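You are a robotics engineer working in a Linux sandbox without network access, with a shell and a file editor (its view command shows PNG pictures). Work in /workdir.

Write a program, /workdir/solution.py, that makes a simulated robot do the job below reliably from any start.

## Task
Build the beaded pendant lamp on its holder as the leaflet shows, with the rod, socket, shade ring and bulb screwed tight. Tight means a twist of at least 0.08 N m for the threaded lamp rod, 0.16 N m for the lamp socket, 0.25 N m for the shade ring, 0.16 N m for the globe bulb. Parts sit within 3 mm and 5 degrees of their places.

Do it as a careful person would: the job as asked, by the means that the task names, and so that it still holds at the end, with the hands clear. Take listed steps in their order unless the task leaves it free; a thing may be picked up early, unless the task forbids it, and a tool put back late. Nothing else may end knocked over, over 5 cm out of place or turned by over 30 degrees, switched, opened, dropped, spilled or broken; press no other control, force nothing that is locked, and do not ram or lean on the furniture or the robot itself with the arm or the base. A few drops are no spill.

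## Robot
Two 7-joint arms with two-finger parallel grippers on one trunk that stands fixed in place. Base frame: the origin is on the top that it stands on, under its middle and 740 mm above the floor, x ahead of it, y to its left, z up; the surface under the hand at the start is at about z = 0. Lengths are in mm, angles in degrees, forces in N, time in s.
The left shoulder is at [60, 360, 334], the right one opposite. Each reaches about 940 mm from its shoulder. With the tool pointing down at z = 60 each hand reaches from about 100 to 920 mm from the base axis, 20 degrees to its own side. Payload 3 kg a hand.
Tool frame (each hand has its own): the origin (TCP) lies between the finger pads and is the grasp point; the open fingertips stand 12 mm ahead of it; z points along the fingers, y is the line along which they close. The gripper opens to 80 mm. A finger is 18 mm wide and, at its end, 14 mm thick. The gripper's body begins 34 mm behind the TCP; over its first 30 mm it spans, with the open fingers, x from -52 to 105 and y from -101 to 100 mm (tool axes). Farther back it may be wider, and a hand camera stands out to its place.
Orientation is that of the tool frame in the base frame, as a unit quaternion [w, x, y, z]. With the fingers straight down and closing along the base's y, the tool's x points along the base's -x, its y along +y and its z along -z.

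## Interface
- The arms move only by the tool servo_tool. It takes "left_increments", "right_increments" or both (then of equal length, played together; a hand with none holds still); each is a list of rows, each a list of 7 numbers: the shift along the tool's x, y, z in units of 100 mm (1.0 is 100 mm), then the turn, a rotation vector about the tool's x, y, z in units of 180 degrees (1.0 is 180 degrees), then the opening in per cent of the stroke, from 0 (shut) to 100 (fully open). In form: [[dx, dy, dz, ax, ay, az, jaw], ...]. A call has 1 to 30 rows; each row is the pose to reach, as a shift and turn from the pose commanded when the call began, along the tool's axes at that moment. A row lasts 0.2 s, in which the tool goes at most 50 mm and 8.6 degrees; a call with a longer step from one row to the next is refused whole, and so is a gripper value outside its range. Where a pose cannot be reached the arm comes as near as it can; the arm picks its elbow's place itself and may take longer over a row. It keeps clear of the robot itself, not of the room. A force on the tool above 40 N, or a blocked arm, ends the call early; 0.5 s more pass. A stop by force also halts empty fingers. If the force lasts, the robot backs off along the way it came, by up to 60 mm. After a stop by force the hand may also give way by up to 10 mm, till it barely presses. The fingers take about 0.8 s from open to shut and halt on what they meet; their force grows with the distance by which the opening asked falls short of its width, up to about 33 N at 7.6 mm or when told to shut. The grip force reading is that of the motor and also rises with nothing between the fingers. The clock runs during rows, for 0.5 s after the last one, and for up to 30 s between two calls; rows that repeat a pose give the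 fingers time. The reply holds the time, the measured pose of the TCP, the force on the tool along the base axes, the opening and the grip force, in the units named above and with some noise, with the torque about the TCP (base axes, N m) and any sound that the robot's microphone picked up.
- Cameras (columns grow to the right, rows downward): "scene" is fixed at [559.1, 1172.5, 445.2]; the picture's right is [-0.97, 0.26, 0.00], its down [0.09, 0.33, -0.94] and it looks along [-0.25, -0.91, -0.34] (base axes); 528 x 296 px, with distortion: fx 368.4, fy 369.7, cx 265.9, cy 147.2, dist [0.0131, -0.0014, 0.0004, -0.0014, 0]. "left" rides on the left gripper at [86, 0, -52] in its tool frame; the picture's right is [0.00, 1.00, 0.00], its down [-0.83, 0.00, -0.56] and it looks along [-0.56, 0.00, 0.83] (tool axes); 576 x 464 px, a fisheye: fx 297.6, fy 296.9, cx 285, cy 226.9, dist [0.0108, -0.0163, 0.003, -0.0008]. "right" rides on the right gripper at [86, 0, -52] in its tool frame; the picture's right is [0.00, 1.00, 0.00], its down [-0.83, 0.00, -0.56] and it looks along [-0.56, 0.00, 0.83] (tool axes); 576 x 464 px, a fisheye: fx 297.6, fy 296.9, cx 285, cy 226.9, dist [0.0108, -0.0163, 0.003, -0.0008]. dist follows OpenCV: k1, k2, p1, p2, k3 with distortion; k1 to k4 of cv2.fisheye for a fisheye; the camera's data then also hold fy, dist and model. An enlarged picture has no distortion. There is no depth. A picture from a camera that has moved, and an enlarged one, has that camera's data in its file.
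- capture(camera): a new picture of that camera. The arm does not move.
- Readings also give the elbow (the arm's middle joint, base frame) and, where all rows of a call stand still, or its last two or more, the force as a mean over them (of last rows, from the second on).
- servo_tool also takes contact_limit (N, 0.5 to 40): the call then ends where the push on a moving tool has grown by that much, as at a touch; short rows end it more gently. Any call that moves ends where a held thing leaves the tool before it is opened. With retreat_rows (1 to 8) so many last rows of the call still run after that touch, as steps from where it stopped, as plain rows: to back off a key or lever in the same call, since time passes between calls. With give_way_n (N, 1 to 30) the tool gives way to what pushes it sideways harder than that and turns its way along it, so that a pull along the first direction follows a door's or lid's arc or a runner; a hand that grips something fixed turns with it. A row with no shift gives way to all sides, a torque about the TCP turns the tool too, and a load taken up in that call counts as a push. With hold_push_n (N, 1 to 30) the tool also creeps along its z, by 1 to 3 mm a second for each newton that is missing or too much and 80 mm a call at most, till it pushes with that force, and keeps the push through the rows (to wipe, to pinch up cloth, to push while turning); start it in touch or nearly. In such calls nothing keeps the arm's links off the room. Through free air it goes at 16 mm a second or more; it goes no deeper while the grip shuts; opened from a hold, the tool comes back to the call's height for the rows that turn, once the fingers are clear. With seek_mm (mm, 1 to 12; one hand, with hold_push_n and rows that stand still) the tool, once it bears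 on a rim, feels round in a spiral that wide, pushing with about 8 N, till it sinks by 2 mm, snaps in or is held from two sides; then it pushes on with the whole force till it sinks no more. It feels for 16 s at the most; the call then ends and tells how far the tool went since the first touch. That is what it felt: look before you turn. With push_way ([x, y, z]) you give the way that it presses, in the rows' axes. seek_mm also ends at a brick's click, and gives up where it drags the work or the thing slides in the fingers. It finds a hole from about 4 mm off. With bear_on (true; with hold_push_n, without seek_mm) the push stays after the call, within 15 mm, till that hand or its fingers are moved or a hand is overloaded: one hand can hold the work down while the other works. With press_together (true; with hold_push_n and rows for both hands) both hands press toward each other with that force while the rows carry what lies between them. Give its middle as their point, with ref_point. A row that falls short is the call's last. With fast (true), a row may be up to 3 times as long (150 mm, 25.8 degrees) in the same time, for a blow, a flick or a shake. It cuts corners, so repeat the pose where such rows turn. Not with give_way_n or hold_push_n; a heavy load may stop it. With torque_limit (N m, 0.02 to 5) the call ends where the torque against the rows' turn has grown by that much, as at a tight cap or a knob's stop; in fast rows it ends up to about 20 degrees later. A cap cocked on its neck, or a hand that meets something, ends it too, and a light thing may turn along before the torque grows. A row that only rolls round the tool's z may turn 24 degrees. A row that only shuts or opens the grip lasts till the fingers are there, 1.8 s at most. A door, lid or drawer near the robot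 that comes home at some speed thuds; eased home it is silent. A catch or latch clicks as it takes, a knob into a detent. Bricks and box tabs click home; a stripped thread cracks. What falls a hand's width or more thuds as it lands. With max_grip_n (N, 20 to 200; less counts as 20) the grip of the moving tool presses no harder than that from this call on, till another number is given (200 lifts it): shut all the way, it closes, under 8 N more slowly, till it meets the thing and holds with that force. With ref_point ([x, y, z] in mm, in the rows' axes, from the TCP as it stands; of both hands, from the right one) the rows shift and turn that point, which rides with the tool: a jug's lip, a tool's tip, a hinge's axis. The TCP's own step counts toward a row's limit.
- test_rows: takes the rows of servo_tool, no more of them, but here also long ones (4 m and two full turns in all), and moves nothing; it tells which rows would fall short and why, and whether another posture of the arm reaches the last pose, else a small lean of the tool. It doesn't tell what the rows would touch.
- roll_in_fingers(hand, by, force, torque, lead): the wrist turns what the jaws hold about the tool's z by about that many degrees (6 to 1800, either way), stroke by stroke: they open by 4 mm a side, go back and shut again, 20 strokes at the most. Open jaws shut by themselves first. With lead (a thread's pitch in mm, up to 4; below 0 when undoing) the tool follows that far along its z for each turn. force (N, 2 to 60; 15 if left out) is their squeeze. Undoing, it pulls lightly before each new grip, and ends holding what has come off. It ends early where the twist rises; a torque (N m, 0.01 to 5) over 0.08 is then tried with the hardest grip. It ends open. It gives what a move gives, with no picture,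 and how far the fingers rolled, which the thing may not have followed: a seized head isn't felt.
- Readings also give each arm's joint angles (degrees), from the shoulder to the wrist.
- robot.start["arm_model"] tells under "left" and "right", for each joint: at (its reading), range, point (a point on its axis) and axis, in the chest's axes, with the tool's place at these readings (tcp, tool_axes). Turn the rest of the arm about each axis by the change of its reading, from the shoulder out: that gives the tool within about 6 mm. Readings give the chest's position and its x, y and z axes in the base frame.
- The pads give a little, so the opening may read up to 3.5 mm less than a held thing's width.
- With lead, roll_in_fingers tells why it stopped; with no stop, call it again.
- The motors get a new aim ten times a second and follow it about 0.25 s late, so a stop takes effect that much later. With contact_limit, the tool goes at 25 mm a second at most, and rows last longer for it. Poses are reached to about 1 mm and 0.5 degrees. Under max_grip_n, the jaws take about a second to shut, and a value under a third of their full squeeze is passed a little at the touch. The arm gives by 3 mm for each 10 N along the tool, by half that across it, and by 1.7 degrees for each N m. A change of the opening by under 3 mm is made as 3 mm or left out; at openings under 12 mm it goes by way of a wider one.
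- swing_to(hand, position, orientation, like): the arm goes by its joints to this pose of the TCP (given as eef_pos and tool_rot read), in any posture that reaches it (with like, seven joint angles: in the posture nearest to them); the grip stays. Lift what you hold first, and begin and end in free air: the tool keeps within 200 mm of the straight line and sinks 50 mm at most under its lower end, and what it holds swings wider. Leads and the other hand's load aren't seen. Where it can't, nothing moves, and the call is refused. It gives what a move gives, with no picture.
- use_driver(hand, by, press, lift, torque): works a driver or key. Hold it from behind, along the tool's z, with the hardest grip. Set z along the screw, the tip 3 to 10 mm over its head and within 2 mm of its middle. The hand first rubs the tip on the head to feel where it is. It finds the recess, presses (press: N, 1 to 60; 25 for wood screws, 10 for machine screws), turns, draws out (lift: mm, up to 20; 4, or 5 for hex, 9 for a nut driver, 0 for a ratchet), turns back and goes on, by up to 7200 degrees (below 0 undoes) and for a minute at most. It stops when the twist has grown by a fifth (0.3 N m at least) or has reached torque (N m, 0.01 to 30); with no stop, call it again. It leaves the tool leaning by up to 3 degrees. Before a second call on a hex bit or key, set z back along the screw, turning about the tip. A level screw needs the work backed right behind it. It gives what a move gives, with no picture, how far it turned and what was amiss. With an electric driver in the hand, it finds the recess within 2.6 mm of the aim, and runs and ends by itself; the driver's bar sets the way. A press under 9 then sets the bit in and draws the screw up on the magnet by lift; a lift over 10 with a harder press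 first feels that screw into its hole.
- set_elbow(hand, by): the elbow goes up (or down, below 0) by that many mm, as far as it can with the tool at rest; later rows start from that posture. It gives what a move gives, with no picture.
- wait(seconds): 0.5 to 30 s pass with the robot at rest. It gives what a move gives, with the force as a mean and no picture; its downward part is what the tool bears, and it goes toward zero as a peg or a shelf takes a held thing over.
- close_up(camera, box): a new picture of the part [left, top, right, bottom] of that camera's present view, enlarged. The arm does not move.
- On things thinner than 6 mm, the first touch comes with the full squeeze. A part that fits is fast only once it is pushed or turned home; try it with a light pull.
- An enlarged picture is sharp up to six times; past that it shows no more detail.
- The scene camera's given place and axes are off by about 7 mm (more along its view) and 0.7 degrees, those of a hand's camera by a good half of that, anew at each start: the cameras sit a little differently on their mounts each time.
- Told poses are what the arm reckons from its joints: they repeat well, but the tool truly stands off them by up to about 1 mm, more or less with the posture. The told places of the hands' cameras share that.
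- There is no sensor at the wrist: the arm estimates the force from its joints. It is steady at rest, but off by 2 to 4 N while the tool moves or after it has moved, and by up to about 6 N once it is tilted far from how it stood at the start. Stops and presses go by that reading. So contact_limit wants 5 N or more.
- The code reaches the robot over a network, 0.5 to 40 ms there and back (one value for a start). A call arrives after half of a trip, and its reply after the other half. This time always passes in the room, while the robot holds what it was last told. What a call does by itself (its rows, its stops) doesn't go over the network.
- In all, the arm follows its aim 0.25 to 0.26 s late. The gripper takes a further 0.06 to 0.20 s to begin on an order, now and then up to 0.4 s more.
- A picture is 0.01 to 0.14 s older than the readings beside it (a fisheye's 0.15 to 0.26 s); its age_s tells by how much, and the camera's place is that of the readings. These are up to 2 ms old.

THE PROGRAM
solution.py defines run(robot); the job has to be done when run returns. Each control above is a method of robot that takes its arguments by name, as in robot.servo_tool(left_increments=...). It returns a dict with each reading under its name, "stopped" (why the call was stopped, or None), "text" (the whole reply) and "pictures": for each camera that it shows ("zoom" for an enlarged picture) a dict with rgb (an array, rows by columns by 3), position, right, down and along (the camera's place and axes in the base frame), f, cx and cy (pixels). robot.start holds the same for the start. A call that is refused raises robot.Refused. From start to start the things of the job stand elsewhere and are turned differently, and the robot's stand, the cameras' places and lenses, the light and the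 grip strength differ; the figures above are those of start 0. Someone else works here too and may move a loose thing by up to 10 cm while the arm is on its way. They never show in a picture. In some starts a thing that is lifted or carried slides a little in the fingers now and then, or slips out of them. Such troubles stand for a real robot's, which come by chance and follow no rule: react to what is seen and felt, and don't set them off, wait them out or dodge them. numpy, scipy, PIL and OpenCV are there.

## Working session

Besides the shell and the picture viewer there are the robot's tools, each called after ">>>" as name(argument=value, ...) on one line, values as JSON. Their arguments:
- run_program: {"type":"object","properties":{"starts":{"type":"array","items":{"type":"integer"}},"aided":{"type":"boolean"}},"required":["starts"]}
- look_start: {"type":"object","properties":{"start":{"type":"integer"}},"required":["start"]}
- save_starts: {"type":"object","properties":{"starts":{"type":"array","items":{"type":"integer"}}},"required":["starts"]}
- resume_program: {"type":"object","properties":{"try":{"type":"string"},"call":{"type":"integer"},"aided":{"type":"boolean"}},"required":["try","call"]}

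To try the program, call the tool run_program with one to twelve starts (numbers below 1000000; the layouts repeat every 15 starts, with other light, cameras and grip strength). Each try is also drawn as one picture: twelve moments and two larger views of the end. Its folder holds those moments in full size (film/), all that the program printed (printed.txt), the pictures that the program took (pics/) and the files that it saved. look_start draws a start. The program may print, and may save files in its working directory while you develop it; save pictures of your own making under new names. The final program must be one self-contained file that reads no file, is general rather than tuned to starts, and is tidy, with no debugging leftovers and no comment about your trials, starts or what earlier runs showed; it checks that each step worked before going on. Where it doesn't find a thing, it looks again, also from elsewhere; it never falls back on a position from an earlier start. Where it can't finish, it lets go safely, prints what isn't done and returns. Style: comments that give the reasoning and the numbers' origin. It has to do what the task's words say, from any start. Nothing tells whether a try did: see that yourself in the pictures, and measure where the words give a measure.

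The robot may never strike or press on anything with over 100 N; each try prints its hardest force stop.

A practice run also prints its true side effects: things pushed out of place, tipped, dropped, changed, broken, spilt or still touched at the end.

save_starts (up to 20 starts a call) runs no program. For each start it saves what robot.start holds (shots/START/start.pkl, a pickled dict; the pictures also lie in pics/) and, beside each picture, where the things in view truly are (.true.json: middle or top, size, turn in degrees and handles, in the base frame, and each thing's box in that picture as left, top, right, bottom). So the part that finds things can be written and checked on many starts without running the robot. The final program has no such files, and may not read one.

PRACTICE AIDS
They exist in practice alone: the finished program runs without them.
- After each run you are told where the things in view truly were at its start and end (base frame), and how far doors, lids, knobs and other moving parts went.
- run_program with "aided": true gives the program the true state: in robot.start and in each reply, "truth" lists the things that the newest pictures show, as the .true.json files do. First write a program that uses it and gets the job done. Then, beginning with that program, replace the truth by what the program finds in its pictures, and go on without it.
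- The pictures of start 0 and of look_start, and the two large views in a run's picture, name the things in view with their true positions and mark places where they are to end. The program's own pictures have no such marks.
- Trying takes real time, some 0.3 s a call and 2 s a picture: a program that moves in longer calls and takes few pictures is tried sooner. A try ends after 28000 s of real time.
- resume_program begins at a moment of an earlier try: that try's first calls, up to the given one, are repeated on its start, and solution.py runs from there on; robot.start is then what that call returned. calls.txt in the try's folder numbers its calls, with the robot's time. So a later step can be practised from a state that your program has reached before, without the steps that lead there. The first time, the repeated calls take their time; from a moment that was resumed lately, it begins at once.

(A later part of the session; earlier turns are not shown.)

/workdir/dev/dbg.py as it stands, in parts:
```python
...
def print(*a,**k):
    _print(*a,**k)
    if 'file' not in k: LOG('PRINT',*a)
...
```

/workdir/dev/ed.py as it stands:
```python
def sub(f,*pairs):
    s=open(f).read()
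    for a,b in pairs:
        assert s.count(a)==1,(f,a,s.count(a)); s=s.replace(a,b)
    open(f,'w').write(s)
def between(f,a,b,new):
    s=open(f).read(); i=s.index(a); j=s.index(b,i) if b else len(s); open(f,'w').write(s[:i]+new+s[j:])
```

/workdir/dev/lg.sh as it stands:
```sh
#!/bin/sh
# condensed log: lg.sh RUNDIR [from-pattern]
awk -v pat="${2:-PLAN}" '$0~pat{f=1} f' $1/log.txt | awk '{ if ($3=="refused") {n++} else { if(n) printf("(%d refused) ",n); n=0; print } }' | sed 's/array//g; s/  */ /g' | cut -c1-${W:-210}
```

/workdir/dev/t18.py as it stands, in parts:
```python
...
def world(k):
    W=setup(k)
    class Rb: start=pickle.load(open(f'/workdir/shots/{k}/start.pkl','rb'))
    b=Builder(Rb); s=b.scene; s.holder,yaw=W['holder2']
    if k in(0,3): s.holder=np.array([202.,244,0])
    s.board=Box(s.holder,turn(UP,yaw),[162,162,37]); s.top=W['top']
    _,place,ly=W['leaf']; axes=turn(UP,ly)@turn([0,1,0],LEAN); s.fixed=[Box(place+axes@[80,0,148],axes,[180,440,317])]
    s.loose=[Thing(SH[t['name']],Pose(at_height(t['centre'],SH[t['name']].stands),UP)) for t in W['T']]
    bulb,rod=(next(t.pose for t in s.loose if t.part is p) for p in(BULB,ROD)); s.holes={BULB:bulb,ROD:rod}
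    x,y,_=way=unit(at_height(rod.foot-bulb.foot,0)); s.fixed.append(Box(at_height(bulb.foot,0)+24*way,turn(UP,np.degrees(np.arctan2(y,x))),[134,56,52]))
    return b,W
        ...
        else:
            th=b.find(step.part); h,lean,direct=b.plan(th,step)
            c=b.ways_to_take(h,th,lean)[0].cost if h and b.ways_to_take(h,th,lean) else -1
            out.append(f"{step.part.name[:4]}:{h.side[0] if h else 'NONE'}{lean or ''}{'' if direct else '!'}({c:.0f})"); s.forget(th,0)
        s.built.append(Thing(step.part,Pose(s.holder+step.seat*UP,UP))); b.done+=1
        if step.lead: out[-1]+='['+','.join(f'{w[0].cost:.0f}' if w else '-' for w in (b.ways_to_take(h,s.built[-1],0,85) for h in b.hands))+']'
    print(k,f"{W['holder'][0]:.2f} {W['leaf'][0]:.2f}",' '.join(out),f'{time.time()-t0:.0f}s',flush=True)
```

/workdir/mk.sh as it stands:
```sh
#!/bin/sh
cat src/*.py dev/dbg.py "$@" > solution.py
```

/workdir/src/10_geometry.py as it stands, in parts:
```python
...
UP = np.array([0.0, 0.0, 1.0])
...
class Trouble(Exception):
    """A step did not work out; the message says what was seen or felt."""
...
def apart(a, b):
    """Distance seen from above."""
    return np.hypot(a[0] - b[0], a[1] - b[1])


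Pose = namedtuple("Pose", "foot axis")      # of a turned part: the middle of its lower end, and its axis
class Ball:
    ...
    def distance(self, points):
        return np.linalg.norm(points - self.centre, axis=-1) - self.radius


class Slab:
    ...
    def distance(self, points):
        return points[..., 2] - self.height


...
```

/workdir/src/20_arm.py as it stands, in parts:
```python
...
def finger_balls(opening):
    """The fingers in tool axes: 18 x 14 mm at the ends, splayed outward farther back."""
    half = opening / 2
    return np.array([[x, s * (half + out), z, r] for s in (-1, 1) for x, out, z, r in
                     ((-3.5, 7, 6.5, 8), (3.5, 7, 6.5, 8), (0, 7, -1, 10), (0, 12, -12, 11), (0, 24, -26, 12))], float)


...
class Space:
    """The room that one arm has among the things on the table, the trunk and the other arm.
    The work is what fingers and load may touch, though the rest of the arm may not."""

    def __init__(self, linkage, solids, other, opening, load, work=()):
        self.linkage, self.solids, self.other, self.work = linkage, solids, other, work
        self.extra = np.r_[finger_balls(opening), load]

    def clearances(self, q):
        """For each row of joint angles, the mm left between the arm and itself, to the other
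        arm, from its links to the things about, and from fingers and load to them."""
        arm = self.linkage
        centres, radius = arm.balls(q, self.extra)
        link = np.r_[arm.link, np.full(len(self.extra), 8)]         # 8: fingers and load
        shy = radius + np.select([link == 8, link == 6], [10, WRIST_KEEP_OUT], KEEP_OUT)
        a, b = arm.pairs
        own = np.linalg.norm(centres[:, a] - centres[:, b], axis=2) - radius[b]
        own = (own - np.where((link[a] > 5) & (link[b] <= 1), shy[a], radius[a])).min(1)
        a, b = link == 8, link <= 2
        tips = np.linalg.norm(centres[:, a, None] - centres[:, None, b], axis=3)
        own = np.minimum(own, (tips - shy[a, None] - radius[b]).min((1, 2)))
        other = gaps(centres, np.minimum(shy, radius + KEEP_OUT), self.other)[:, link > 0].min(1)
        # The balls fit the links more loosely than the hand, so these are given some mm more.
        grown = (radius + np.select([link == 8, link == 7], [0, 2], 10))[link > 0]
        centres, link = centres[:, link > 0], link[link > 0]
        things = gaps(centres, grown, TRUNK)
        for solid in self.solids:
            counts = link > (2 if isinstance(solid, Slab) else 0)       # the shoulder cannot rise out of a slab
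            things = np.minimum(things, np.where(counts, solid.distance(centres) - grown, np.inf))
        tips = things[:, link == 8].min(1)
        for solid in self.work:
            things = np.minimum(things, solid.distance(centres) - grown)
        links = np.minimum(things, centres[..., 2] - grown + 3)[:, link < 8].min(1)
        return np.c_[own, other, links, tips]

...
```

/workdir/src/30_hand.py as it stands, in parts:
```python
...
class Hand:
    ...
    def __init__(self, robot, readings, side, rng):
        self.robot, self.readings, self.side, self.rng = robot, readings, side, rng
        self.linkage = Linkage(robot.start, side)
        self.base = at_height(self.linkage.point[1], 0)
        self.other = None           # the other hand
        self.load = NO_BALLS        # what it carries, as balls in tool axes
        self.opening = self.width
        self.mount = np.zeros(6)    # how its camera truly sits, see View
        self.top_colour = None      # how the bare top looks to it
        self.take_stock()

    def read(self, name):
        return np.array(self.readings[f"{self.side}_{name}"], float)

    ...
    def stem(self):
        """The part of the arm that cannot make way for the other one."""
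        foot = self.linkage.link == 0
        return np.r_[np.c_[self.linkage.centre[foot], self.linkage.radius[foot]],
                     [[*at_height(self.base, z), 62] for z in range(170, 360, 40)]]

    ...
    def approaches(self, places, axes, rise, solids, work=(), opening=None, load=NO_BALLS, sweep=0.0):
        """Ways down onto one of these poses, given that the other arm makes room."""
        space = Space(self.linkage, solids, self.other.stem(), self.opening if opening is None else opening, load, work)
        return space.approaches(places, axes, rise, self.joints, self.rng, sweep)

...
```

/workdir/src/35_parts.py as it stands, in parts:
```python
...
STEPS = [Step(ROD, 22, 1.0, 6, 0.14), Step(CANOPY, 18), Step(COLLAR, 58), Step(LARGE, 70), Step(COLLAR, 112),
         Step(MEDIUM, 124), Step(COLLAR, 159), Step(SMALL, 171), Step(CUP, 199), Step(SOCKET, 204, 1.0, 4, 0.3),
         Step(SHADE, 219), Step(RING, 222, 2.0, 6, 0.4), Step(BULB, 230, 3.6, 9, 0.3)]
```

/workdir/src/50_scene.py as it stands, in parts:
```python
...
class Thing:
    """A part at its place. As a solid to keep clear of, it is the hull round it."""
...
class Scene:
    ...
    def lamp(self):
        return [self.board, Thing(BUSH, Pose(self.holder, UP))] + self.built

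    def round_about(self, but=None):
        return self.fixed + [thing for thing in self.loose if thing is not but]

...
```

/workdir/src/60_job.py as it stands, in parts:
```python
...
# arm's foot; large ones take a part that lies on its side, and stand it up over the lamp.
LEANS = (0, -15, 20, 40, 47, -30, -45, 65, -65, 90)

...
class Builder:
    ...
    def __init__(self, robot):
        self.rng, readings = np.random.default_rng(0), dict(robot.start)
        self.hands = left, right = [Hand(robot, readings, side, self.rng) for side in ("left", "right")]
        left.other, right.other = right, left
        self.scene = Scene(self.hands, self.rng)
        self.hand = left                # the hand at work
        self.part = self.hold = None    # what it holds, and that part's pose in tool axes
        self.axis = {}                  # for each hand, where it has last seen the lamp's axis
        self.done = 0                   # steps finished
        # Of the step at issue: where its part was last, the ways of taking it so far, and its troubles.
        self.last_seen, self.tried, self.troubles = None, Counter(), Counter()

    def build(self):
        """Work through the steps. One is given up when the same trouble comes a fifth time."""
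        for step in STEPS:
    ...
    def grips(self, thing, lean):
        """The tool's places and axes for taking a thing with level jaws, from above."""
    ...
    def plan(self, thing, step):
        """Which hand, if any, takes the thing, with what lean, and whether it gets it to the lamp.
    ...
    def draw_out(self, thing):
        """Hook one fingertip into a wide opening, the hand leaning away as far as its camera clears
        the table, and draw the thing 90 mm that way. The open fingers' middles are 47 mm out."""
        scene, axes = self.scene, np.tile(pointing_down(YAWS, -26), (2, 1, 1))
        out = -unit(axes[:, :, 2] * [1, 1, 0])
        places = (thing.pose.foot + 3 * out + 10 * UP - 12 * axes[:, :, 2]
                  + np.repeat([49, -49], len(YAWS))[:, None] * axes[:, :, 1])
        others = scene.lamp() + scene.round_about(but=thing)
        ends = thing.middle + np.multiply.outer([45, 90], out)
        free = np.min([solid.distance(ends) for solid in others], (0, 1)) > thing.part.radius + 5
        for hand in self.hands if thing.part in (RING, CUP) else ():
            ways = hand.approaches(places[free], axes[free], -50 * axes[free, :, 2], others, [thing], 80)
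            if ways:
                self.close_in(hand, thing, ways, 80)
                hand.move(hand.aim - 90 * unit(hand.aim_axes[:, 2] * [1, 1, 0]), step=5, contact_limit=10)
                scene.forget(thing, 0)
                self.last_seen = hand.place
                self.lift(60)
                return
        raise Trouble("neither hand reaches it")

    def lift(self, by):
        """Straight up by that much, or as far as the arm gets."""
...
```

```bash
cd /workdir && cat > dev/t20.py <<'E'
import sys; sys.argv=sys.argv[:1]
exec(open('dev/t18.py').read())
np.set_printoptions(precision=1)
for k,pos,n in((9,(178,47),2),(3,(308,220),4)):
    b,W=world(k); s=b.scene
    print(k,W['holder'],W['holder2'])
    for st in STEPS[:n]: s.built.append(Thing(st.part,Pose(s.holder+st.seat*UP,UP)))
    th=min(s.loose,key=lambda t:apart(t.middle,pos)); print(th.middle,(th.middle-s.holder)@s.board.axes)
    for lean in (0,20,40,-15):
        P,A=b.grips(th,lean); aside=4*np.cross(A[:,:,1],UP); P=np.r_[P,P+aside,P-aside]; A=np.tile(A,(3,1,1))
        L=b.hands[1].linkage; m=L.link==7; loc=np.r_[np.c_[(L.centre[m]-L.tcp)@L.tool,L.radius[m]+2],finger_balls(39)]
        C=P[:,None]+np.einsum('nab,mb->nma',A,loc[:,:3]); sol=s.round_about(but=th)+s.lamp()
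        G=np.array([x.distance(C)-loc[:,3] for x in sol]); g=G.min((0,2)); 
        for i in np.argsort(-g)[:2]:
            j,mm=np.unravel_index(G[:,i].argmin(),G[:,i].shape); print(lean,g[i].round(1),getattr(getattr(sol[j],'part',0),'name',sol[j].middle),loc[mm],A[i][:,0])
E
python dev/t20.py
```

```text
9 (np.float32(1.0144377), array([270.,  15.,   0.]), np.int64(92)) (array([266.5,  13.6,   0. ]), np.float64(90.08138423577182))
[178.  47.   6.] [33.5 88.4  6. ]
0 -0.1 [266.5  13.6   0. ] [-3.5 26.5  6.5  8. ] [-1. -0.  0.]
0 -4.1 [266.5  13.6   0. ] [-3.5 26.5  6.5  8. ] [-1. -0.  0.]
20 -2.1 [266.5  13.6   0. ] [  3.5 -26.5   6.5   8. ] [0.9 0.  0.3]
20 -6.1 [266.5  13.6   0. ] [  3.5 -26.5   6.5   8. ] [0.9 0.  0.3]
40 -3.4 [266.5  13.6   0. ] [  3.5 -26.5   6.5   8. ] [0.8 0.  0.6]
40 -7.4 [266.5  13.6   0. ] [ 3.5 26.5  6.5  8. ] [0.8 0.  0.6]
-15 -1.6 [266.5  13.6   0. ] [-3.5 26.5  6.5  8. ] [-1.  -0.  -0.3]
-15 -5.6 [266.5  13.6   0. ] [-3.5 26.5  6.5  8. ] [-1.  -0.  -0.3]
3 (np.float32(0.85967046), array([195., 235.,   0.]), np.int64(44)) (array([199.4, 238.2,   0. ]), np.float64(44.968176113488134))
[308. 220.   6.] [ 58.  -91.9   6. ]
0 -4.6 [202. 244.   0.] [  3.5 -26.5   6.5   8. ] [-0.7  0.7  0. ]
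0 -5.2 [476.2 135.4  95.5] [-42. -10. -47.  20.] [-0.7  0.7  0. ]
20 -8.2 canopy [-42.  10. -47.  20.] [ 0.7 -0.7  0.3]
20 -8.5 canopy [-42.  10. -47.  20.] [ 0.9 -0.2  0.3]
40 -14.3 canopy [ -0.  80. -58.  27.] [-0.1 -0.8  0.6]
40 -16.4 [202. 244.   0.] [-3.5 26.5  6.5  8. ] [-0.1 -0.8  0.6]
-15 -2.7 canopy [ 86.  -0. -55.  25.] [-0.6  0.8 -0.3]
-15 -4.0 [202. 244.   0.] [  0.  -26.5  -1.   10. ] [-0.6  0.8 -0.3]
```

```bash
cd /workdir && cat > /tmp/e.py <<'E'
exec(open('dev/ed.py').read())
sub('src/20_arm.py',('''    The work is what fingers and load may touch, though the rest of the arm may not."""

    def __init__(self, linkage, solids, other, opening, load, work=()):
        self.linkage, self.solids, self.other, self.work = linkage, solids, other, work
''','''    The work is what fingers and load may touch, though the rest of the arm may not. Balls and
    solids are a little larger than life; leeway takes that many mm off again."""

    def __init__(self, linkage, solids, other, opening, load, work=(), leeway=0.0):
        self.linkage, self.solids, self.other, self.work, self.leeway = linkage, solids, other, work, leeway
'''),('''        links = np.minimum(things, centres[..., 2] - grown + 3)[:, link < 8].min(1)
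        return np.c_[own, other, links, tips]''','''        links = np.minimum(things + self.leeway, centres[..., 2] - grown + 3)[:, link < 8].min(1)
        return np.c_[own, other, links, tips + self.leeway]'''))
sub('src/30_hand.py',('''        self.opening = self.width
        self.mount''','''        self.opening = self.width
        self.leeway = 0.0           # see Space
        self.mount'''),
('''        space = Space(self.linkage, solids, self.other.stem(), self.opening if opening is None else opening, load, work)
''','''        space = Space(self.linkage, solids, self.other.stem(), opening or self.opening, load, work, self.leeway)
'''))
sub('src/60_job.py',('20, 40, 47, -30','20, 40, 47, -8, -30'),
('''                return
        raise Trouble("neither hand reaches it")
''','''                return
        for hand in self.hands:     # the next try goes closer by things, where the fingers feel their way
            hand.leeway += 2.5
        raise Trouble("neither hand reaches it")
'''),
('''Counter(), Counter()
            while True:''','''Counter(), Counter()
            for hand in self.hands:
                hand.leeway = 0.0
            while True:'''))
sub('dev/t18.py',("    if k in(0,3): s.holder=np.array([202.,244,0])\n","    s.holder=np.array([202.,244,0] if k in(0,3) else [270,-85.5,0] if k==11 else [270,14.5,0])\n"),
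("h,lean,direct=b.plan(th,step)\n","h,lean,direct=b.plan(th,step)\n            while not h and b.hands[0].leeway<8:\n                for x in b.hands: x.leeway+=2.5\n                h,lean,direct=b.plan(th,step); out.append('+')\n"),
("        s.built.append(","        for x in b.hands: x.leeway=0\n        s.built.append("))
E
python /tmp/e.py; (python dev/t18.py 3  > tmp/o1.txt 2>&1 & python dev/t18.py 9 6 > tmp/o2.txt 2>&1; wait); cat tmp/o1.txt tmp/o2.txt; ./mk.sh
```

```text
3 0.86 0.71 rod:r(46)[-,-] cano:l40(19) coll:l40(58) larg:l40(19) + coll:l-8!(69) medi:l40(19) coll:r-15(33) smal:l40(20) sock:r(28) sock:r(31)[-,-] shad:r(29) shad:r-15(66)[-,-] bulb:r(56)[-,-] 100s
9 1.01 0.82 rod:r(25)[20,18] cano:l(21) coll:r20(51) larg:r(27) coll:r(31) medi:l(40) coll:r(23) smal:r(22) sock:l(31) sock:l(22)[19,17] shad:r(21) shad:r(39)[31,29] bulb:r(37)[22,21] 45s
6 1.01 0.74 rod:r(26)[19,19] cano:l(19) coll:l20(36) larg:r(27) coll:r(34) medi:l47(51) coll:r(21) smal:r(20) sock:l(27) sock:l40(32)[17,18] shad:r(19) shad:r-15(61)[29,30] bulb:r(38)[21,22] 64s
```

>>> run_program(starts=[15,18,21,24], aided=true)

```text
start 15: the program ran to its end; ended at 1396 s after 735 calls; force stops 0; side effects: none; picture: runs/037_start15/film.png
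truly, at the start (base frame, mm): pendant canopy middle [624.0, 490.0, 20.0], turned -132.0 degrees; brass collar middle [211.0, 384.0, 6.0], turned -171.0 degrees; large ribbed bead middle [474.0, 384.0, 21.0], turned -141.0 degrees; brass collar middle [374.0, 446.0, 6.0], turned -138.0 degrees; medium ribbed bead middle [546.0, 576.0, 18.0], turned -115.0 degrees; brass collar middle [368.0, 314.0, 6.0], turned -148.0 degrees; small ribbed bead middle [346.0, 549.0, 14.0], turned -106.0 degrees; socket cup middle [89.0, 144.0, 7.0], turned -164.0 degrees; drum shade middle [185.0, 1.0, 20.0], turned -142.0 degrees; threaded lamp rod middle [61.0, -81.0, 111.0], turned -135.0 degrees; globe bulb middle [20.0, -122.0, 44.0], turned -135.0 degrees; leaflet middle [471.0, 152.0, 133.0], turned -136.0 degrees
truly, at the end (base frame, mm): pendant canopy middle [201.0, 244.0, 38.0], turned -168.0 degrees; brass collar middle [202.0, 243.0, 64.0], turned 92.0 degrees; large ribbed bead middle [202.0, 244.0, 91.0], turned 91.0 degrees; brass collar middle [202.0, 244.0, 165.0], turned -175.0 degrees; medium ribbed bead middle [202.0, 244.0, 142.0], turned -135.0 degrees; brass collar middle [202.0, 244.0, 118.0], turned -136.0 degrees; small ribbed bead middle [202.0, 244.0, 185.0], turned -176.0 degrees; socket cup middle [202.0, 244.0, 206.0], turned -121.0 degrees; drum shade middle [202.0, 244.0, 239.0], turned -141.0 degrees; lamp socket middle [202.0, 244.0, 228.0], turned -32.0 degrees; shade ring middle [202.0, 244.0, 229.0], turned -5.0 degrees; globe bulb middle [202.0, 244.0, 268.0], turned 97.0 degrees; leaflet middle [471.0, 152.0, 133.0], turned -136.0 degrees
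The lamp is built.
clock 1396 calls 730 real 1335 cpu 152

start 18: the program ran to its end; ended at 1415 s after 791 calls; force stops 0; side effects: none; picture: runs/037_start18/film.png
truly, at the start (base frame, mm): pendant canopy middle [612.0, 450.0, 20.0], turned -130.0 degrees; brass collar middle [308.0, 220.0, 6.0], turned -110.0 degrees; large ribbed bead middle [409.0, 556.0, 21.0], turned -164.0 degrees; brass collar middle [260.0, 323.0, 6.0], turned -122.0 degrees; medium ribbed bead middle [524.0, 612.0, 18.0], turned -165.0 degrees; brass collar middle [299.0, 302.0, 6.0], turned -134.0 degrees; small ribbed bead middle [335.0, 484.0, 14.0], turned -173.0 degrees; socket cup middle [77.0, 116.0, 7.0], turned -144.0 degrees; drum shade middle [171.0, -19.0, 20.0], turned -137.0 degrees; threaded lamp rod middle [61.0, -81.0, 111.0], turned -135.0 degrees; globe bulb middle [20.0, -122.0, 44.0], turned -135.0 degrees; leaflet middle [450.0, 168.0, 133.0], turned -136.0 degrees
truly, at the end (base frame, mm): pendant canopy middle [201.0, 244.0, 38.0], turned -176.0 degrees; brass collar middle [202.0, 244.0, 118.0], turned 130.0 degrees; large ribbed bead middle [201.0, 244.0, 91.0], turned 141.0 degrees; medium ribbed bead middle [201.0, 244.0, 142.0], turned 173.0 degrees; brass collar middle [202.0, 243.0, 165.0], turned -158.0 degrees; small ribbed bead middle [201.0, 244.0, 185.0], turned 130.0 degrees; socket cup middle [201.0, 244.0, 206.0], turned 72.0 degrees; drum shade middle [202.0, 244.0, 239.0], turned 123.0 degrees; threaded lamp rod middle [202.0, 244.0, 119.0], turned -157.0 degrees; lamp socket middle [202.0, 244.0, 228.0], turned -131.0 degrees; shade ring middle [202.0, 244.0, 229.0], turned 53.0 degrees; globe bulb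 middle [202.0, 244.0, 268.0], turned -117.0 degrees; leaflet middle [450.0, 168.0, 133.0], turned -136.0 degrees
collar: the fingers met something on their way down
collar: neither hand reaches it
collar: the right arm finds no way to it
collar: the fingers met something on their way down
The lamp is built.
clock 1415 calls 789 real 1423 cpu 233

start 21: the program ran to its end; ended at 1293 s after 1168 calls; force stops 0; side effects: none; picture: runs/037_start21/film.png
truly, at the start (base frame, mm): pendant canopy middle [447.0, 471.0, 20.0], turned -99.0 degrees; brass collar middle [274.0, 145.0, 6.0], turned -106.0 degrees; large ribbed bead middle [212.0, 287.0, 21.0], turned -62.0 degrees; brass collar middle [299.0, 248.0, 6.0], turned -83.0 degrees; brass collar middle [370.0, 31.0, 6.0], turned -73.0 degrees; small ribbed bead middle [303.0, 306.0, 14.0], turned -83.0 degrees; socket cup middle [283.0, -159.0, 7.0], turned -79.0 degrees; drum shade middle [422.0, -198.0, 20.0], turned -104.0 degrees; threaded lamp rod middle [400.0, -314.0, 111.0], turned -90.0 degrees; lamp socket middle [138.0, -246.0, 24.0], turned -93.0 degrees; shade ring middle [196.0, -372.0, 7.0], turned -118.0 degrees; globe bulb middle [400.0, -372.0, 44.0], turned -90.0 degrees; leaflet middle [536.0, 133.0, 133.0], turned -85.0 degrees
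truly, at the end (base frame, mm): pendant canopy middle [269.0, 15.0, 38.0], turned -177.0 degrees; large ribbed bead middle [270.0, 14.0, 91.0], turned -68.0 degrees; drum shade middle [269.0, 15.0, 239.0], turned -10.0 degrees; lamp socket middle [270.0, 15.0, 228.0], turned -153.0 degrees; shade ring middle [270.0, 15.0, 229.0], turned 32.0 degrees; globe bulb middle [270.0, 15.0, 268.0], turned 154.0 degrees; leaflet middle [536.0, 133.0, 133.0], turned -85.0 degrees
socket: the left arm finds no way to it
socket: the left arm finds no way to it
socket: the left arm finds no way to it
shade ring: the left arm finds no way to it
The lamp is built.
clock 1294 calls 858 real 1349 cpu 126

start 24: the program ran to its end; ended at 1057 s after 633 calls; force stops 0; side effects: none; picture: runs/037_start24/film.png
truly, at the start (base frame, mm): pendant canopy middle [419.0, 460.0, 20.0], turned -77.0 degrees; brass collar middle [178.0, 47.0, 6.0], turned -105.0 degrees; large ribbed bead middle [243.0, 312.0, 21.0], turned -87.0 degrees; brass collar middle [368.0, 218.0, 6.0], turned -81.0 degrees; medium ribbed bead middle [251.0, 483.0, 18.0], turned -91.0 degrees; brass collar middle [227.0, 153.0, 6.0], turned -113.0 degrees; small ribbed bead middle [360.0, 309.0, 14.0], turned -75.0 degrees; socket cup middle [143.0, -83.0, 7.0], turned -117.0 degrees; drum shade middle [394.0, -215.0, 20.0], turned -88.0 degrees; threaded lamp rod middle [400.0, -314.0, 111.0], turned -90.0 degrees; lamp socket middle [195.0, -253.0, 24.0], turned -78.0 degrees; shade ring middle [269.0, -360.0, 7.0], turned -114.0 degrees; globe bulb middle [400.0, -372.0, 44.0], turned -90.0 degrees; leaflet middle [550.0, 158.0, 133.0], turned -93.0 degrees
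truly, at the end (base frame, mm): pendant canopy middle [270.0, 15.0, 38.0], turned -123.0 degrees; drum shade middle [270.0, 15.0, 239.0], turned 16.0 degrees; lamp socket middle [270.0, 15.0, 228.0], turned -90.0 degrees; shade ring middle [270.0, 15.0, 229.0], turned -94.0 degrees; globe bulb middle [270.0, 15.0, 268.0], turned 154.0 degrees
The lamp is built.
clock 1057 calls 633 real 1058 cpu 74
```

```bash
cd /workdir && mkdir -p old/src_037 && cp src/* old/src_037/; dev/lg.sh runs/037_start18 "PLAN canopy" | grep -v "blob.*None" | sed -n '9,75p' | cut -c1-200; echo; dev/lg.sh runs/037_start21 "PLAN socket .1" | grep -v "blob.*None" | cut -c1-230 | head -70
```

```text
[193 352s] servo_tool left [201.8, 244.1, 190.0] w 37.6 F [0.1, -0.4, 0.9] ['heard: thud'] 
[197 354s] sight check_seat canopy pic 197 0.72 [201.4 243.6 18.6] d [0.2 0.5 0.6] tilt 0.1 ('pendant canopy', [201.0, 244.0, 38.0], 0)
[197 354s] PLAN collar [260.8 322.5 -0.2] left (40, True)
[202 374s] come_to left (56, ([264.1, 324.8, 16.3]), ([ 2., 16., -2., 162., 34., 41., 0.])) 
[205 375s] sight close_in collar pic 205 0.93 [260.4 321.9 0.1] d [-0.4 -0.6 0.3] tilt 0.0 ('brass collar', [260.0, 323.0, 6.0], 0)
[207 378s] servo_tool left [263.7, 324.1, 22.0] w 37.6 F [0.1, -0.4, 0.0] stopped in row 7 (left hand): the force on the tool changed by as much as was asked; the commanded pose now li 
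[208 379s] PRINT collar: the fingers met something on their way down
[214 383s] sight check_seat collar pic 214 0.32 [202.7 245.8 50.9] d [ 1.5 2.7 -7.1] tilt 0.0 ('pendant canopy', [201.0, 244.0, 38.0], 0)
[219 387s] come_to left (15, ([301.8, 309.6, 144.7]), ([ -0., 16., -6., 141., 22., 94., -6.])) 
[219 387s] look_from [201.2 243.1 64. ] ('left', ([302.7, 310.1, 144.2]))
[222 388s] sight check_seat collar pic 222 0.28 [202. 244.4 47. ] d [ 0.8 1.3 -11. ] tilt 0.0 ('pendant canopy', [201.0, 244.0, 38.0], 0)
[226 395s] come_to right (16, ([278.4, 237.4, 186.7]), ([ 36., 48., 40., 80., -7., 85., -33.])) 
[226 395s] look_from [201.2 243.1 64. ] ('right', ([278.2, 237.8, 186.4]))
[229 396s] sight check_seat collar pic 229 0.29 [203.3 243.7 49.2] d [ 2.1 0.6 -8.8] tilt 0.2 ('pendant canopy', [201.0, 244.0, 38.0], 0)
[232 400s] come_to right (10, ([313.4, 322.2, 327.7]), ([37., 48., 44., 61., -1., 84., 66.])) 
[232 400s] look_from [300. 370. 0.] ('right', ([313.5, 321.8, 327.7]))
[236 401s] blob [300. 300.] 15 pic 236 ('collar', ([300.2, 301.3, 0. ]), 0) 0.93
[237 401s] blob [260. 320.] 14 pic 237 ('collar', ([260.9, 322.5, 0.1]), 0) 0.92
[241 401s] blob [310. 215.] 11 pic 241 ('collar', ([308.9, 219.5, -0.1]), 0) 0.88
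[241 401s] PLAN collar [260.9 322.5 0.1] right (20, True)
[246 428s] come_to right (57, ([260.9, 322.5, 15.9]), ([61., 69., 19., 56., -9., 75., 30.])) 
[249 429s] sight close_in collar pic 249 0.88 [261.4 321.5 0.2] d [ 0.5 -1. 0.1] tilt 0.0 ('brass collar', [260.0, 323.0, 6.0], 0)
[259 439s] come_to right (22, ([202.2, 243.3, 190. ]), ([ 56., 28., 18., 102., 11., 61., 57.])) 
[264 442s] sight see_lamp tip pic 264 0.89 [202.4 242.6 21.8] d [ 0.2 -0.9 -0.2] tilt 0.0 ('threaded lamp rod', [202.0, 244.0, 119.0], 0)
[268 444s] sight see_hold collar pic 268 0.72 [202.9 242. 241.1] d [ 0.7 -1.4 -0.1] tilt 0.3 ('brass collar', [202.0, 243.0, 247.0], 0)
[268 444s] hold [-5.6 -1.6 14.6] [0.341, -0.003, -0.94] w 22.8
[270 450s] let go at [202.3 242.9 174.6]
[271 451s] servo_tool right [201.7, 244.5, 190.2] w 32.7 F [2.0, -0.6, 0.5] ['heard: thud'] 
[275 454s] sight check_seat collar pic 275 0.82 [202.2 243.4 58.2] d [-0.2 0.9 0.2] tilt 0.2 ('brass collar', [201.0, 244.0, 64.0], 0)
[275 454s] PLAN large bead [410.1 555.6 -0. ] left (40, True)
[283 470s] come_to left (22, ([410.1, 555.6, 22. ]), ([-22., 32., -6., 124., 1., 63., -4.])) 
[286 472s] sight close_in large bead pic 286 0.66 [409.5 554.8 -0.1] d [-0.6 -0.8 -0. ] tilt 0.0 ('large ribbed bead', [409.0, 556.0, 21.0], 0)
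[295 483s] come_to left (32, ([201.2, 243.6, 190. ]), ([ 16., -26., 21., 166., 11., 79., -4.])) 
[300 485s] sight see_lamp tip pic 300 0.85 [201.2 243.2 21.9] d [ 0. 0.1 -0.1] tilt 0.0 ('threaded lamp rod', [202.0, 244.0, 119.0], 0)
[306 489s] sight see_hold large bead pic 306 0.66 [200.9 242.3 240.9] d [-0.8 -0.8 0.3] tilt 0.9 ('large ribbed bead', [201.0, 244.0, 262.0], 0)
[306 489s] hold [-14.4 -1.1 16.4] [0.651, -0.008, -0.759] w 49.8
[309 496s] let go at [201.2 242.8 168.3]
[310 497s] servo_tool left [201.2, 244.0, 190.1] w 60.1 F [-0.2, 0.4, 0.4] ['heard: thud'] 
[314 500s] sight check_seat large bead pic 314 0.50 [201.9 243.4 64.9] d [ 0.7 0.2 -5.1] tilt 0.2 ('large ribbed bead', [201.0, 245.0, 91.0], 0)
[314 500s] PLAN collar [308.9 219.5 -0.1] None (0, False)
[314 500s] PRINT collar: neither hand reaches it
[317 520s] PLAN collar [308.9 219.5 -0.1] right (-15, True)
[319 538s] travel failed right [ 30.5 -20.1 -0.3 95.2 -0.3 89.8 -44.8] [-158.6 -65.5 -119.4 95.7 -70.3 75.2 -198. ]
[319 538s] come_to right None NOT FIRST
[319 538s] PRINT collar: the right arm finds no way to it
[322 544s] PLAN collar [308.9 219.5 -0.1] right (-8, True)
[330 570s] come_to right (97, ([308.9, 219.5, 14.5]), ([ 77., 44., -9., 104., -1., 36., 117.])) 
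[333 571s] sight close_in collar pic 333 0.65 [308.7 218. 0.2] d [-0.2 -1.5 0.3] tilt 0.0 ('brass collar', [308.0, 220.0, 6.0], 0)
[335 574s] servo_tool right [302.5, 210.0, 34.8] w 38.6 F [1.6, 1.0, 0.4] stopped in row 7 (right hand): the arm was blocked (forearm on something outside); the commanded pose is now t 
[336 575s] PRINT collar: the fingers met something on their way down
[342 581s] come_to left (11, ([405.6, 372.2, 320.4]), ([ 32., -10., -35., 129., -0., 99., -5.])) 
[342 581s] look_from [335. 325. 0.] ('left', ([405.4, 371.8, 320.3]))
[349 582s] blob [285. 300.] 15 pic 349 ('collar', ([302.3, 301.5, -0.2]), 0) 0.83
[362 596s] come_to right (12, ([218.1, 97.8, 327.8]), ([ 88., 7., -23., 108., 11., 94., -2.])) 
[362 596s] look_from [170. 110. 0.] ('right', ([217.7, 97.9, 327.8]))
[369 597s] blob [305. 215.] 11 pic 369 ('collar', ([309.1, 219.4, -0.1]), 0) 0.93
[369 597s] PLAN collar [309.1 219.4 -0.1] right (-15, True)
[376 625s] come_to right (72, ([311.4, 216.1, 15.3]), ([ 23., 68., 58., 94., -72., 73., -197.])) 
[379 626s] sight close_in collar pic 379 0.52 [308.6 217.9 0. ] d [-0.5 -1.4 0.1] tilt 0.0 ('brass collar', [308.0, 220.0, 6.0], 0)
[384 632s] travel failed right [ 21.3 61.4 60.5 97.2 -66.5 74.9 -199. ] [ 21.2 32.9 60.5 104.5 -15.3 62.1 -94.3]
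[389 640s] come_to right (22, ([198. , 243.2, 190. ]), ([ 24., 39., 56., 107., -20., 55., -93.])) NOT FIRST
[394 642s] sight see_lamp tip pic 394 0.71 [200.7 243.7 21.6] d [-1.7 1.1 -0.4] tilt 0.0 ('threaded lamp rod', [202.0, 244.0, 119.0], 0)
[398 644s] sight see_hold collar pic 398 0.74 [203.9 243.3 241.7] d [1.7 0.3 0.5] tilt 0.2 ('brass collar', [204.0, 243.0, 247.0], 0)
[398 644s] hold [ 9.5 -0.1 13. ] [-0.261, -0.005, -0.965] w 22.8
[400 650s] let go at [201. 243.9 175. ]
[405 654s] sight check_seat collar pic 405 0.84 [202. 243.6 111.6] d [ 1.3 -0.1 -0.4] tilt 0.1 ('brass collar', [202.0, 244.0, 118.0], 0)
[405 654s] PLAN medium bead [523.7 612.4 -0.2] left (40, True)
```

```bash
cd /workdir && dev/lg.sh runs/037_start15 "PLAN shade ring" | grep -v "blob.*None" | cut -c1-200 | head -50
```

```text
[567 954s] PLAN shade ring [-109.4 -4. 0.1] None (0, False)
[570 976s] travel failed left [-131.1 14.1 39.8 70. 1.7 90. -45.9] [ 17.6 -50. 116.9 138.8 38.2 35. 84.5]
[570 976s] travel failed left [-131.1 14.1 39.8 70. 1.7 90. -45.9] [ 21.6 -57.2 114. 137.7 48.2 40. 77.9]
[571 984s] travel failed left [-131.1 14.2 39.8 69.9 1.7 90. -45.9] [ 25.5 -66.5 110.6 136.4 58.3 47.2 71.9]
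[572 989s] travel failed left [-131.1 14.1 39.8 70. 1.7 90. -45.9] [ 32.1 -88.1 104.3 134.6 75. 65.6 64.3]
[577 1002s] come_to left (80, ([-133.9, -47.2, 20.9]), ([-162., 66., -61., 135., 61., 40., 70.])) NOT FIRST
[580 1003s] sight close_in shade ring pic 580 0.77 [-109.5 -5. 1.3] d [-0.1 -1. 1.2] tilt 0.0 ('shade ring', [-110.0, -3.0, 7.0], 0)
[595 1033s] come_to right (16, ([-217.9, 16.6, 320.1]), ([ 8., -31., 108., 102., 16., 107., -9.])) 
[595 1033s] look_from [-140. -20. 0.] ('right', ([-218. , 16.7, 320.2]))
[598 1034s] blob [-185. 5.] 11 pic 598 ('shade ring', ([-190. , 23.2, 0.2]), 0) 0.89
[598 1034s] PLAN shade ring [-190. 23.2 0.2] right (0, True)
[605 1043s] come_to right (24, ([-190. , 23.2, 13.7]), ([ 3., -44., 130., 136., 72., 34., 57.])) 
[608 1044s] sight close_in shade ring pic 608 0.88 [-189.8 23.1 1.1] d [ 0.2 -0.1 0.9] tilt 0.0 ('shade ring', [-190.0, 24.0, 7.0], 0)
(1 refused) [630 1078s] come_to right (26, ([203.2, 242.8, 242.2]), ([ -48., -34., 116., 107., 35., 61., -106.])) NOT FIRST
[633 1079s] sight see_lamp socket pic 633 0.42 [201.6 244. 203.9] d [-0.7 0.3 -0.1] tilt 0.0 ('lamp socket', [202.0, 244.0, 228.0], 0)
[637 1081s] sight see_hold shade ring pic 637 0.73 [204.8 242.4 284.3] d [ 2.2 -0.9 0.2] tilt 0.2 ('shade ring', [203.0, 243.0, 290.0], 0)
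[637 1081s] hold [ 1.6 0.1 12.5] [-0.001, -0.002, -1.0] w 50.0
[639 1085s] let go at [202.3 243.6 229.5]
[644 1089s] sight check_seat shade ring pic 644 0.81 [202.9 243.6 229.8] d [ 0.6 -0.1 1.8] tilt 0.2 ('shade ring', [202.0, 244.0, 235.0], 0)
[649 1097s] come_to right (22, ([202.3, 243.6, 241.5]), ([-48., -35., 116., 107., 35., 61., -84.])) 
[652 1098s] sight close_in shade ring pic 652 0.79 [202.7 243.4 228.9] d [ 0.4 -0.2 0.9] tilt 0.0 ('shade ring', [202.0, 244.0, 235.0], 0)
[655 1163s] roll_in_fingers right [201.3, 243.7, 237.9] w 64.5 F [0.4, -0.3, 1.3] 570.0 7
[656 1232s] roll_in_fingers right [201.2, 243.9, 235.0] w 64.4 F [1.1, -1.0, 2.1] the twist at the wrist rose to the torque asked for 525.0 8
[661 1234s] sight check_seat shade ring pic 661 0.72 [202.5 243.3 223.4] d [ 0.2 -0.3 1.4] tilt 0.2 ('shade ring', [202.0, 244.0, 229.0], 0)
[661 1234s] PLAN bulb [ 20.1 -121.8 6.8] right (-8, True)
[675 1267s] come_to right (53, ([ 20.1, -121.9, 59.8]), ([ -32., -14., 124., 160., -136., -8., -178.])) 
[678 1268s] sight close_in bulb pic 678 0.63 [ 20.3 -122.4 6.9] d [ 0.2 -0.6 0.1] tilt 0.0 ('globe bulb', [20.0, -122.0, 44.0], 0)
[683 1274s] travel failed right [ 15.3 -17.8 79.5 159.3 -147.5 -21.6 -162.9] [ 14.7 18.7 66.8 108.9 -17.2 56.7 -12.2]
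(2 refused) [693 1292s] come_to right (23, ([202.6, 243. , 293.8]), ([ 16., 23., 65., 112., -22., 52., -9.])) NOT FIRST
[698 1294s] sight see_lamp socket pic 698 0.73 [202.2 243.9 204. ] d [-0.1 0.3 -0. ] tilt 0.0 ('lamp socket', [202.0, 244.0, 228.0], 0)
[701 1296s] sight see_hold bulb pic 701 0.76 [203.2 244.8 283.9] d [ 0.6 2.2 -0.5] tilt 2.1 ('globe bulb', [203.0, 243.0, 322.0], 0)
[701 1296s] hold [ 5.8 -0.8 53.4] [-0.106, -0.008, -0.994] w 46.3
[705 1301s] let go at [202.6 244.6 240.6]
[710 1305s] sight check_seat bulb pic 710 0.78 [202.2 244.2 240.2] d [0. 0.4 1.2] tilt 0.9 ('globe bulb', [202.0, 244.0, 277.0], 0)
[715 1312s] come_to right (26, ([202.2, 243.9, 292. ]), ([ 22., 28., 63., 104., -27., 65., -34.])) 
[718 1313s] sight close_in bulb pic 718 0.73 [202.5 243.5 240. ] d [ 0.3 -0.4 1. ] tilt 0.0 ('globe bulb', [202.0, 244.0, 277.0], 0)
[723 1392s] roll_in_fingers right [202.0, 244.0, 282.4] w 70.7 F [0.9, -1.5, 2.1] the twist at the wrist rose to the torque asked for 896.0 8
[728 1394s] sight check_seat bulb pic 728 0.92 [201.4 243.8 231.3] d [-0.8 -0.1 1.3] tilt 1.2 ('globe bulb', [202.0, 244.0, 268.0], 0)
[730 1396s] PRINT The lamp is built.
```

```bash
cd /workdir && dev/lg.sh runs/037_start21 "PLAN socket cup" | grep -v "blob.*None" | sed -n '9,200p' | grep -v "sight\|let go\|hold\|roll_in" | cut -c1-210 | awk '{k=$3$4$5; if(k==p&&$3=="travel"){n++; if(n>2) next} else n=0; p=k; print}' | head -60; grep refused runs/037_start21/log.txt | cut -d' ' -f3- | sort | uniq -c
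```

```text
[441 598s] PLAN socket [ 138.2 -245.7 -0.1] left (-15, True)
[445 606s] test_rows left hand would fall short: row 1, 2, 3, 4, 5, 6 (row 1: the arm would meet the robot's body; short by 6.0 mm and 0.0 degrees; no clear posture reaches the last
[448 607s] test_rows left hand would fall short: row 1, 2, 3, 4, 5, 6 (row 1: the arm would meet the robot's body; short by 6.0 mm and 0.0 degrees; no clear posture reaches the last
[451 609s] test_rows left hand would fall short: row 1, 2, 3, 4, 5, 6 (row 1: the arm would meet the robot's body; short by 6.0 mm and 0.0 degrees; no clear posture reaches the last
[455 611s] test_rows left hand would fall short: row 1, 2, 3, 4, 5, 6 (row 1: the arm would meet the robot's body; short by 6.0 mm and 0.0 degrees; no clear posture reaches the last
[461 617s] test_rows left hand would fall short: row 1, 2, 3, 4, 5, 6 (row 1: the arm would meet the robot's body; short by 6.0 mm and 0.0 degrees; no clear posture reaches the last
[464 618s] test_rows left hand would fall short: row 1, 2, 3, 4, 5, 6 (row 1: the arm would meet the robot's body; short by 6.0 mm and 0.0 degrees; no clear posture reaches the last
[467 620s] test_rows left hand would fall short: row 1, 2, 3, 4, 5, 6 (row 1: the arm would meet the robot's body; short by 6.0 mm and 0.0 degrees; no clear posture reaches the last
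[470 622s] test_rows left hand would fall short: row 1, 2, 3, 4, 5, 6 (row 1: the arm would meet the robot's body; short by 6.0 mm and 0.0 degrees; no clear posture reaches the last
[473 623s] test_rows left hand would fall short: row 1, 2, 3, 4, 5, 6 (row 1: the arm would meet the robot's body; short by 6.0 mm and 0.0 degrees; no clear posture reaches the last
[476 625s] test_rows left hand would fall short: row 1, 2, 3, 4, 5, 6 (row 1: the arm would meet the robot's body; short by 6.0 mm and 0.0 degrees; no clear posture reaches the last
[476 625s] come_to left None NOT FIRST
[476 625s] PRINT socket: the left arm finds no way to it
[479 628s] PLAN socket [ 138.2 -245.7 -0.1] left (40, True)
(10 refused) [487 644s] travel failed left [ 44.7 38.2 31.7 110.5 29.1 44.1 58.7] [ 43.4 39.1 33.5 110.8 28.5 43.8 61.3]
(10 refused) [493 650s] travel failed left [ 44.7 38.2 31.7 110.5 29.1 44.1 58.7] [ 45.7 38.3 31.1 110.6 30.8 44.6 59.9]
(10 refused) [498 654s] travel failed left [ 44.7 38.2 31.7 110.5 29.1 44.1 58.7] [ 46.7 37.9 29.9 110.5 31.8 44.9 59.3]
(10 refused) [503 657s] travel failed left [ 44.7 38.2 31.7 110.5 29.1 44.1 58.7] [ 48.4 37.4 28.1 110.3 33.4 45.5 58.3]
(10 refused) [508 661s] travel failed left [ 44.7 38.2 31.7 110.5 29.1 44.1 58.7] [ 49. 37.2 27.5 110.3 33.9 45.7 58. ]
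(10 refused) [513 664s] travel failed left [ 44.7 38.2 31.7 110.5 29.1 44.1 58.7] [ 39.2 41. 38. 111.1 23.8 42.5 64.2]
(10 refused) [518 668s] travel failed left [ 44.7 38.2 31.7 110.5 29.1 44.1 58.7] [ 50.2 36.8 26.1 110.2 35. 46.1 57.4]
(10 refused) [523 672s] travel failed left [ 44.7 38.2 31.7 110.5 29.1 44.1 58.7] [ 36.9 42.1 40.4 111.3 20.9 41.9 66. ]
(10 refused) [528 675s] travel failed left [ 44.7 38.2 31.7 110.5 29.1 44.1 58.7] [ 36.2 42.5 41.2 111.4 20. 41.7 66.6]
(10 refused) [533 679s] travel failed left [ 44.7 38.2 31.7 110.5 29.1 44.1 58.7] [ 44. 41.6 33.1 105.6 21.8 51.8 58.6]
[533 679s] come_to left None NOT FIRST
[533 679s] PRINT socket: the left arm finds no way to it
[536 682s] PLAN socket [ 138.2 -245.7 -0.1] left (40, True)
(10 refused) [543 694s] travel failed left [ 43.4 32.2 33. 111.3 30. 48.4 61.1] [ 43.7 39. 33.2 110.7 28.8 43.9 61.1]
(10 refused) [548 698s] travel failed left [ 43.4 32.2 33. 111.3 30. 48.4 61.1] [ 44.3 38.8 32.5 110.7 29.5 44.1 60.7]
(10 refused) [553 701s] travel failed left [ 43.4 32.2 33. 111.3 30. 48.4 61.1] [ 45. 38.5 31.8 110.6 30.1 44.3 60.3]
(10 refused) [558 705s] travel failed left [ 43.4 32.2 33. 111.3 30. 48.4 61.1] [ 46.2 38.1 30.4 110.5 31.3 44.8 59.5]
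(10 refused) [563 708s] travel failed left [ 43.4 32.2 33. 111.3 30. 48.4 61.1] [ 41.7 39.8 35.3 110.9 26.6 43.3 62.4]
(10 refused) [568 712s] travel failed left [ 43.4 32.2 33. 111.3 30. 48.4 61.1] [ 48.3 37.4 28.2 110.4 33.3 45.4 58.4]
(10 refused) [573 716s] travel failed left [ 43.4 32.2 33. 111.3 30. 48.4 61.1] [ 49.1 37.2 27.4 110.3 34. 45.7 58. ]
(10 refused) [578 720s] travel failed left [ 43.4 32.2 33. 111.3 30. 48.4 61.1] [ 50. 36.9 26.3 110.2 34.9 46. 57.5]
(10 refused) [583 723s] travel failed left [ 43.4 32.2 33. 111.3 30. 48.4 61.1] [ 39.6 40.8 37.6 111.1 24.2 42.7 63.9]
(10 refused) [588 727s] travel failed left [ 43.4 32.2 33. 111.3 30. 48.4 61.1] [ 39. 41.1 38.3 111.1 23.5 42.5 64.4]
[588 727s] come_to left None NOT FIRST
[588 727s] PRINT socket: the left arm finds no way to it
[591 730s] PLAN socket [ 138.2 -245.7 -0.1] left (47, True)
(10 refused) [598 743s] travel failed left [ 41.7 33.8 34. 109.9 32.8 51.3 59.5] [ 41.2 41.4 34.3 109.1 33.9 48. 55.9]
(10 refused) [603 746s] travel failed left [ 41.7 33.8 34. 109.9 32.8 51.3 59.5] [ 38.6 42.6 37.2 109.3 31.1 46.9 57.6]
(10 refused) [608 750s] travel failed left [ 41.7 33.8 34. 109.9 32.8 51.3 59.5] [ 37.8 43. 38.1 109.4 30.2 46.6 58.1]
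(10 refused) [613 754s] travel failed left [ 41.7 33.8 34. 109.9 32.8 51.3 59.5] [ 45.9 39.6 29.1 108.6 38.4 49.8 53.3]
(10 refused) [618 758s] travel failed left [ 41.7 33.8 34. 109.9 32.8 51.3 59.5] [ 36.1 43.9 39.9 109.6 28.2 46. 59.3]
(10 refused) [623 761s] travel failed left [ 41.7 33.8 34. 109.9 32.8 51.3 59.5] [ 48.1 38.9 26.7 108.5 40.3 50.7 52.3]
(10 refused) [628 765s] travel failed left [ 41.7 33.8 34. 109.9 32.8 51.3 59.5] [ 34.4 44.9 41.8 109.7 25.9 45.3 60.7]
(10 refused) [633 768s] travel failed left [ 41.7 33.8 34. 109.9 32.8 51.3 59.5] [ 50.8 38.2 23.7 108.2 42.6 51.8 51. ]
(10 refused) [638 772s] travel failed left [ 41.7 33.8 34. 109.9 32.8 51.3 59.5] [ 53.4 37.6 20.8 108. 44.6 52.8 50. ]
[642 776s] come_to left (22, ([ 138.2, -245.7, 39.9]), ([ 43., 47., 33., 111., 43., 36., 52.])) NOT FIRST
[657 791s] come_to left (14, ([269.6, 15.8, 250.1]), ([ 21., 12., 34., 119., 6., 97., 15.])) 
[679 808s] come_to left (19, ([271.9, 15.4, 248. ]), ([ 23., -22., 36., 151., 17., 48., 7.])) 
[691 923s] PLAN shade [ 423.3 -197.3 -0. ] left (0, True)
[695 930s] come_to left (18, ([ 355.5, -187.7, 31. ]), ([ 55., 40., 7., 109., -8., 31., -31.])) 
[709 944s] come_to left (16, ([269.3, -53.1, 250.4]), ([ 54., -8., 9., 141., 2., 47., 62.])) 
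[726 959s] PLAN shade ring [ 196.4 -372.1 0.2] left (-15, True)
(10 refused) [735 986s] travel failed left [ 51.6 47.9 29.5 89.1 -16.4 45.7 -42.5] [ 51.8 60.6 33.2 79.3 -20.3 43.5 -64.5]
[735 986s] come_to left None NOT FIRST
[735 986s] PRINT shade ring: the left arm finds no way to it
[738 989s] PLAN shade ring [ 196.4 -372.1 0.2] right (-15, True)
    310 refused swing_to it found no way there; nothing moved
```

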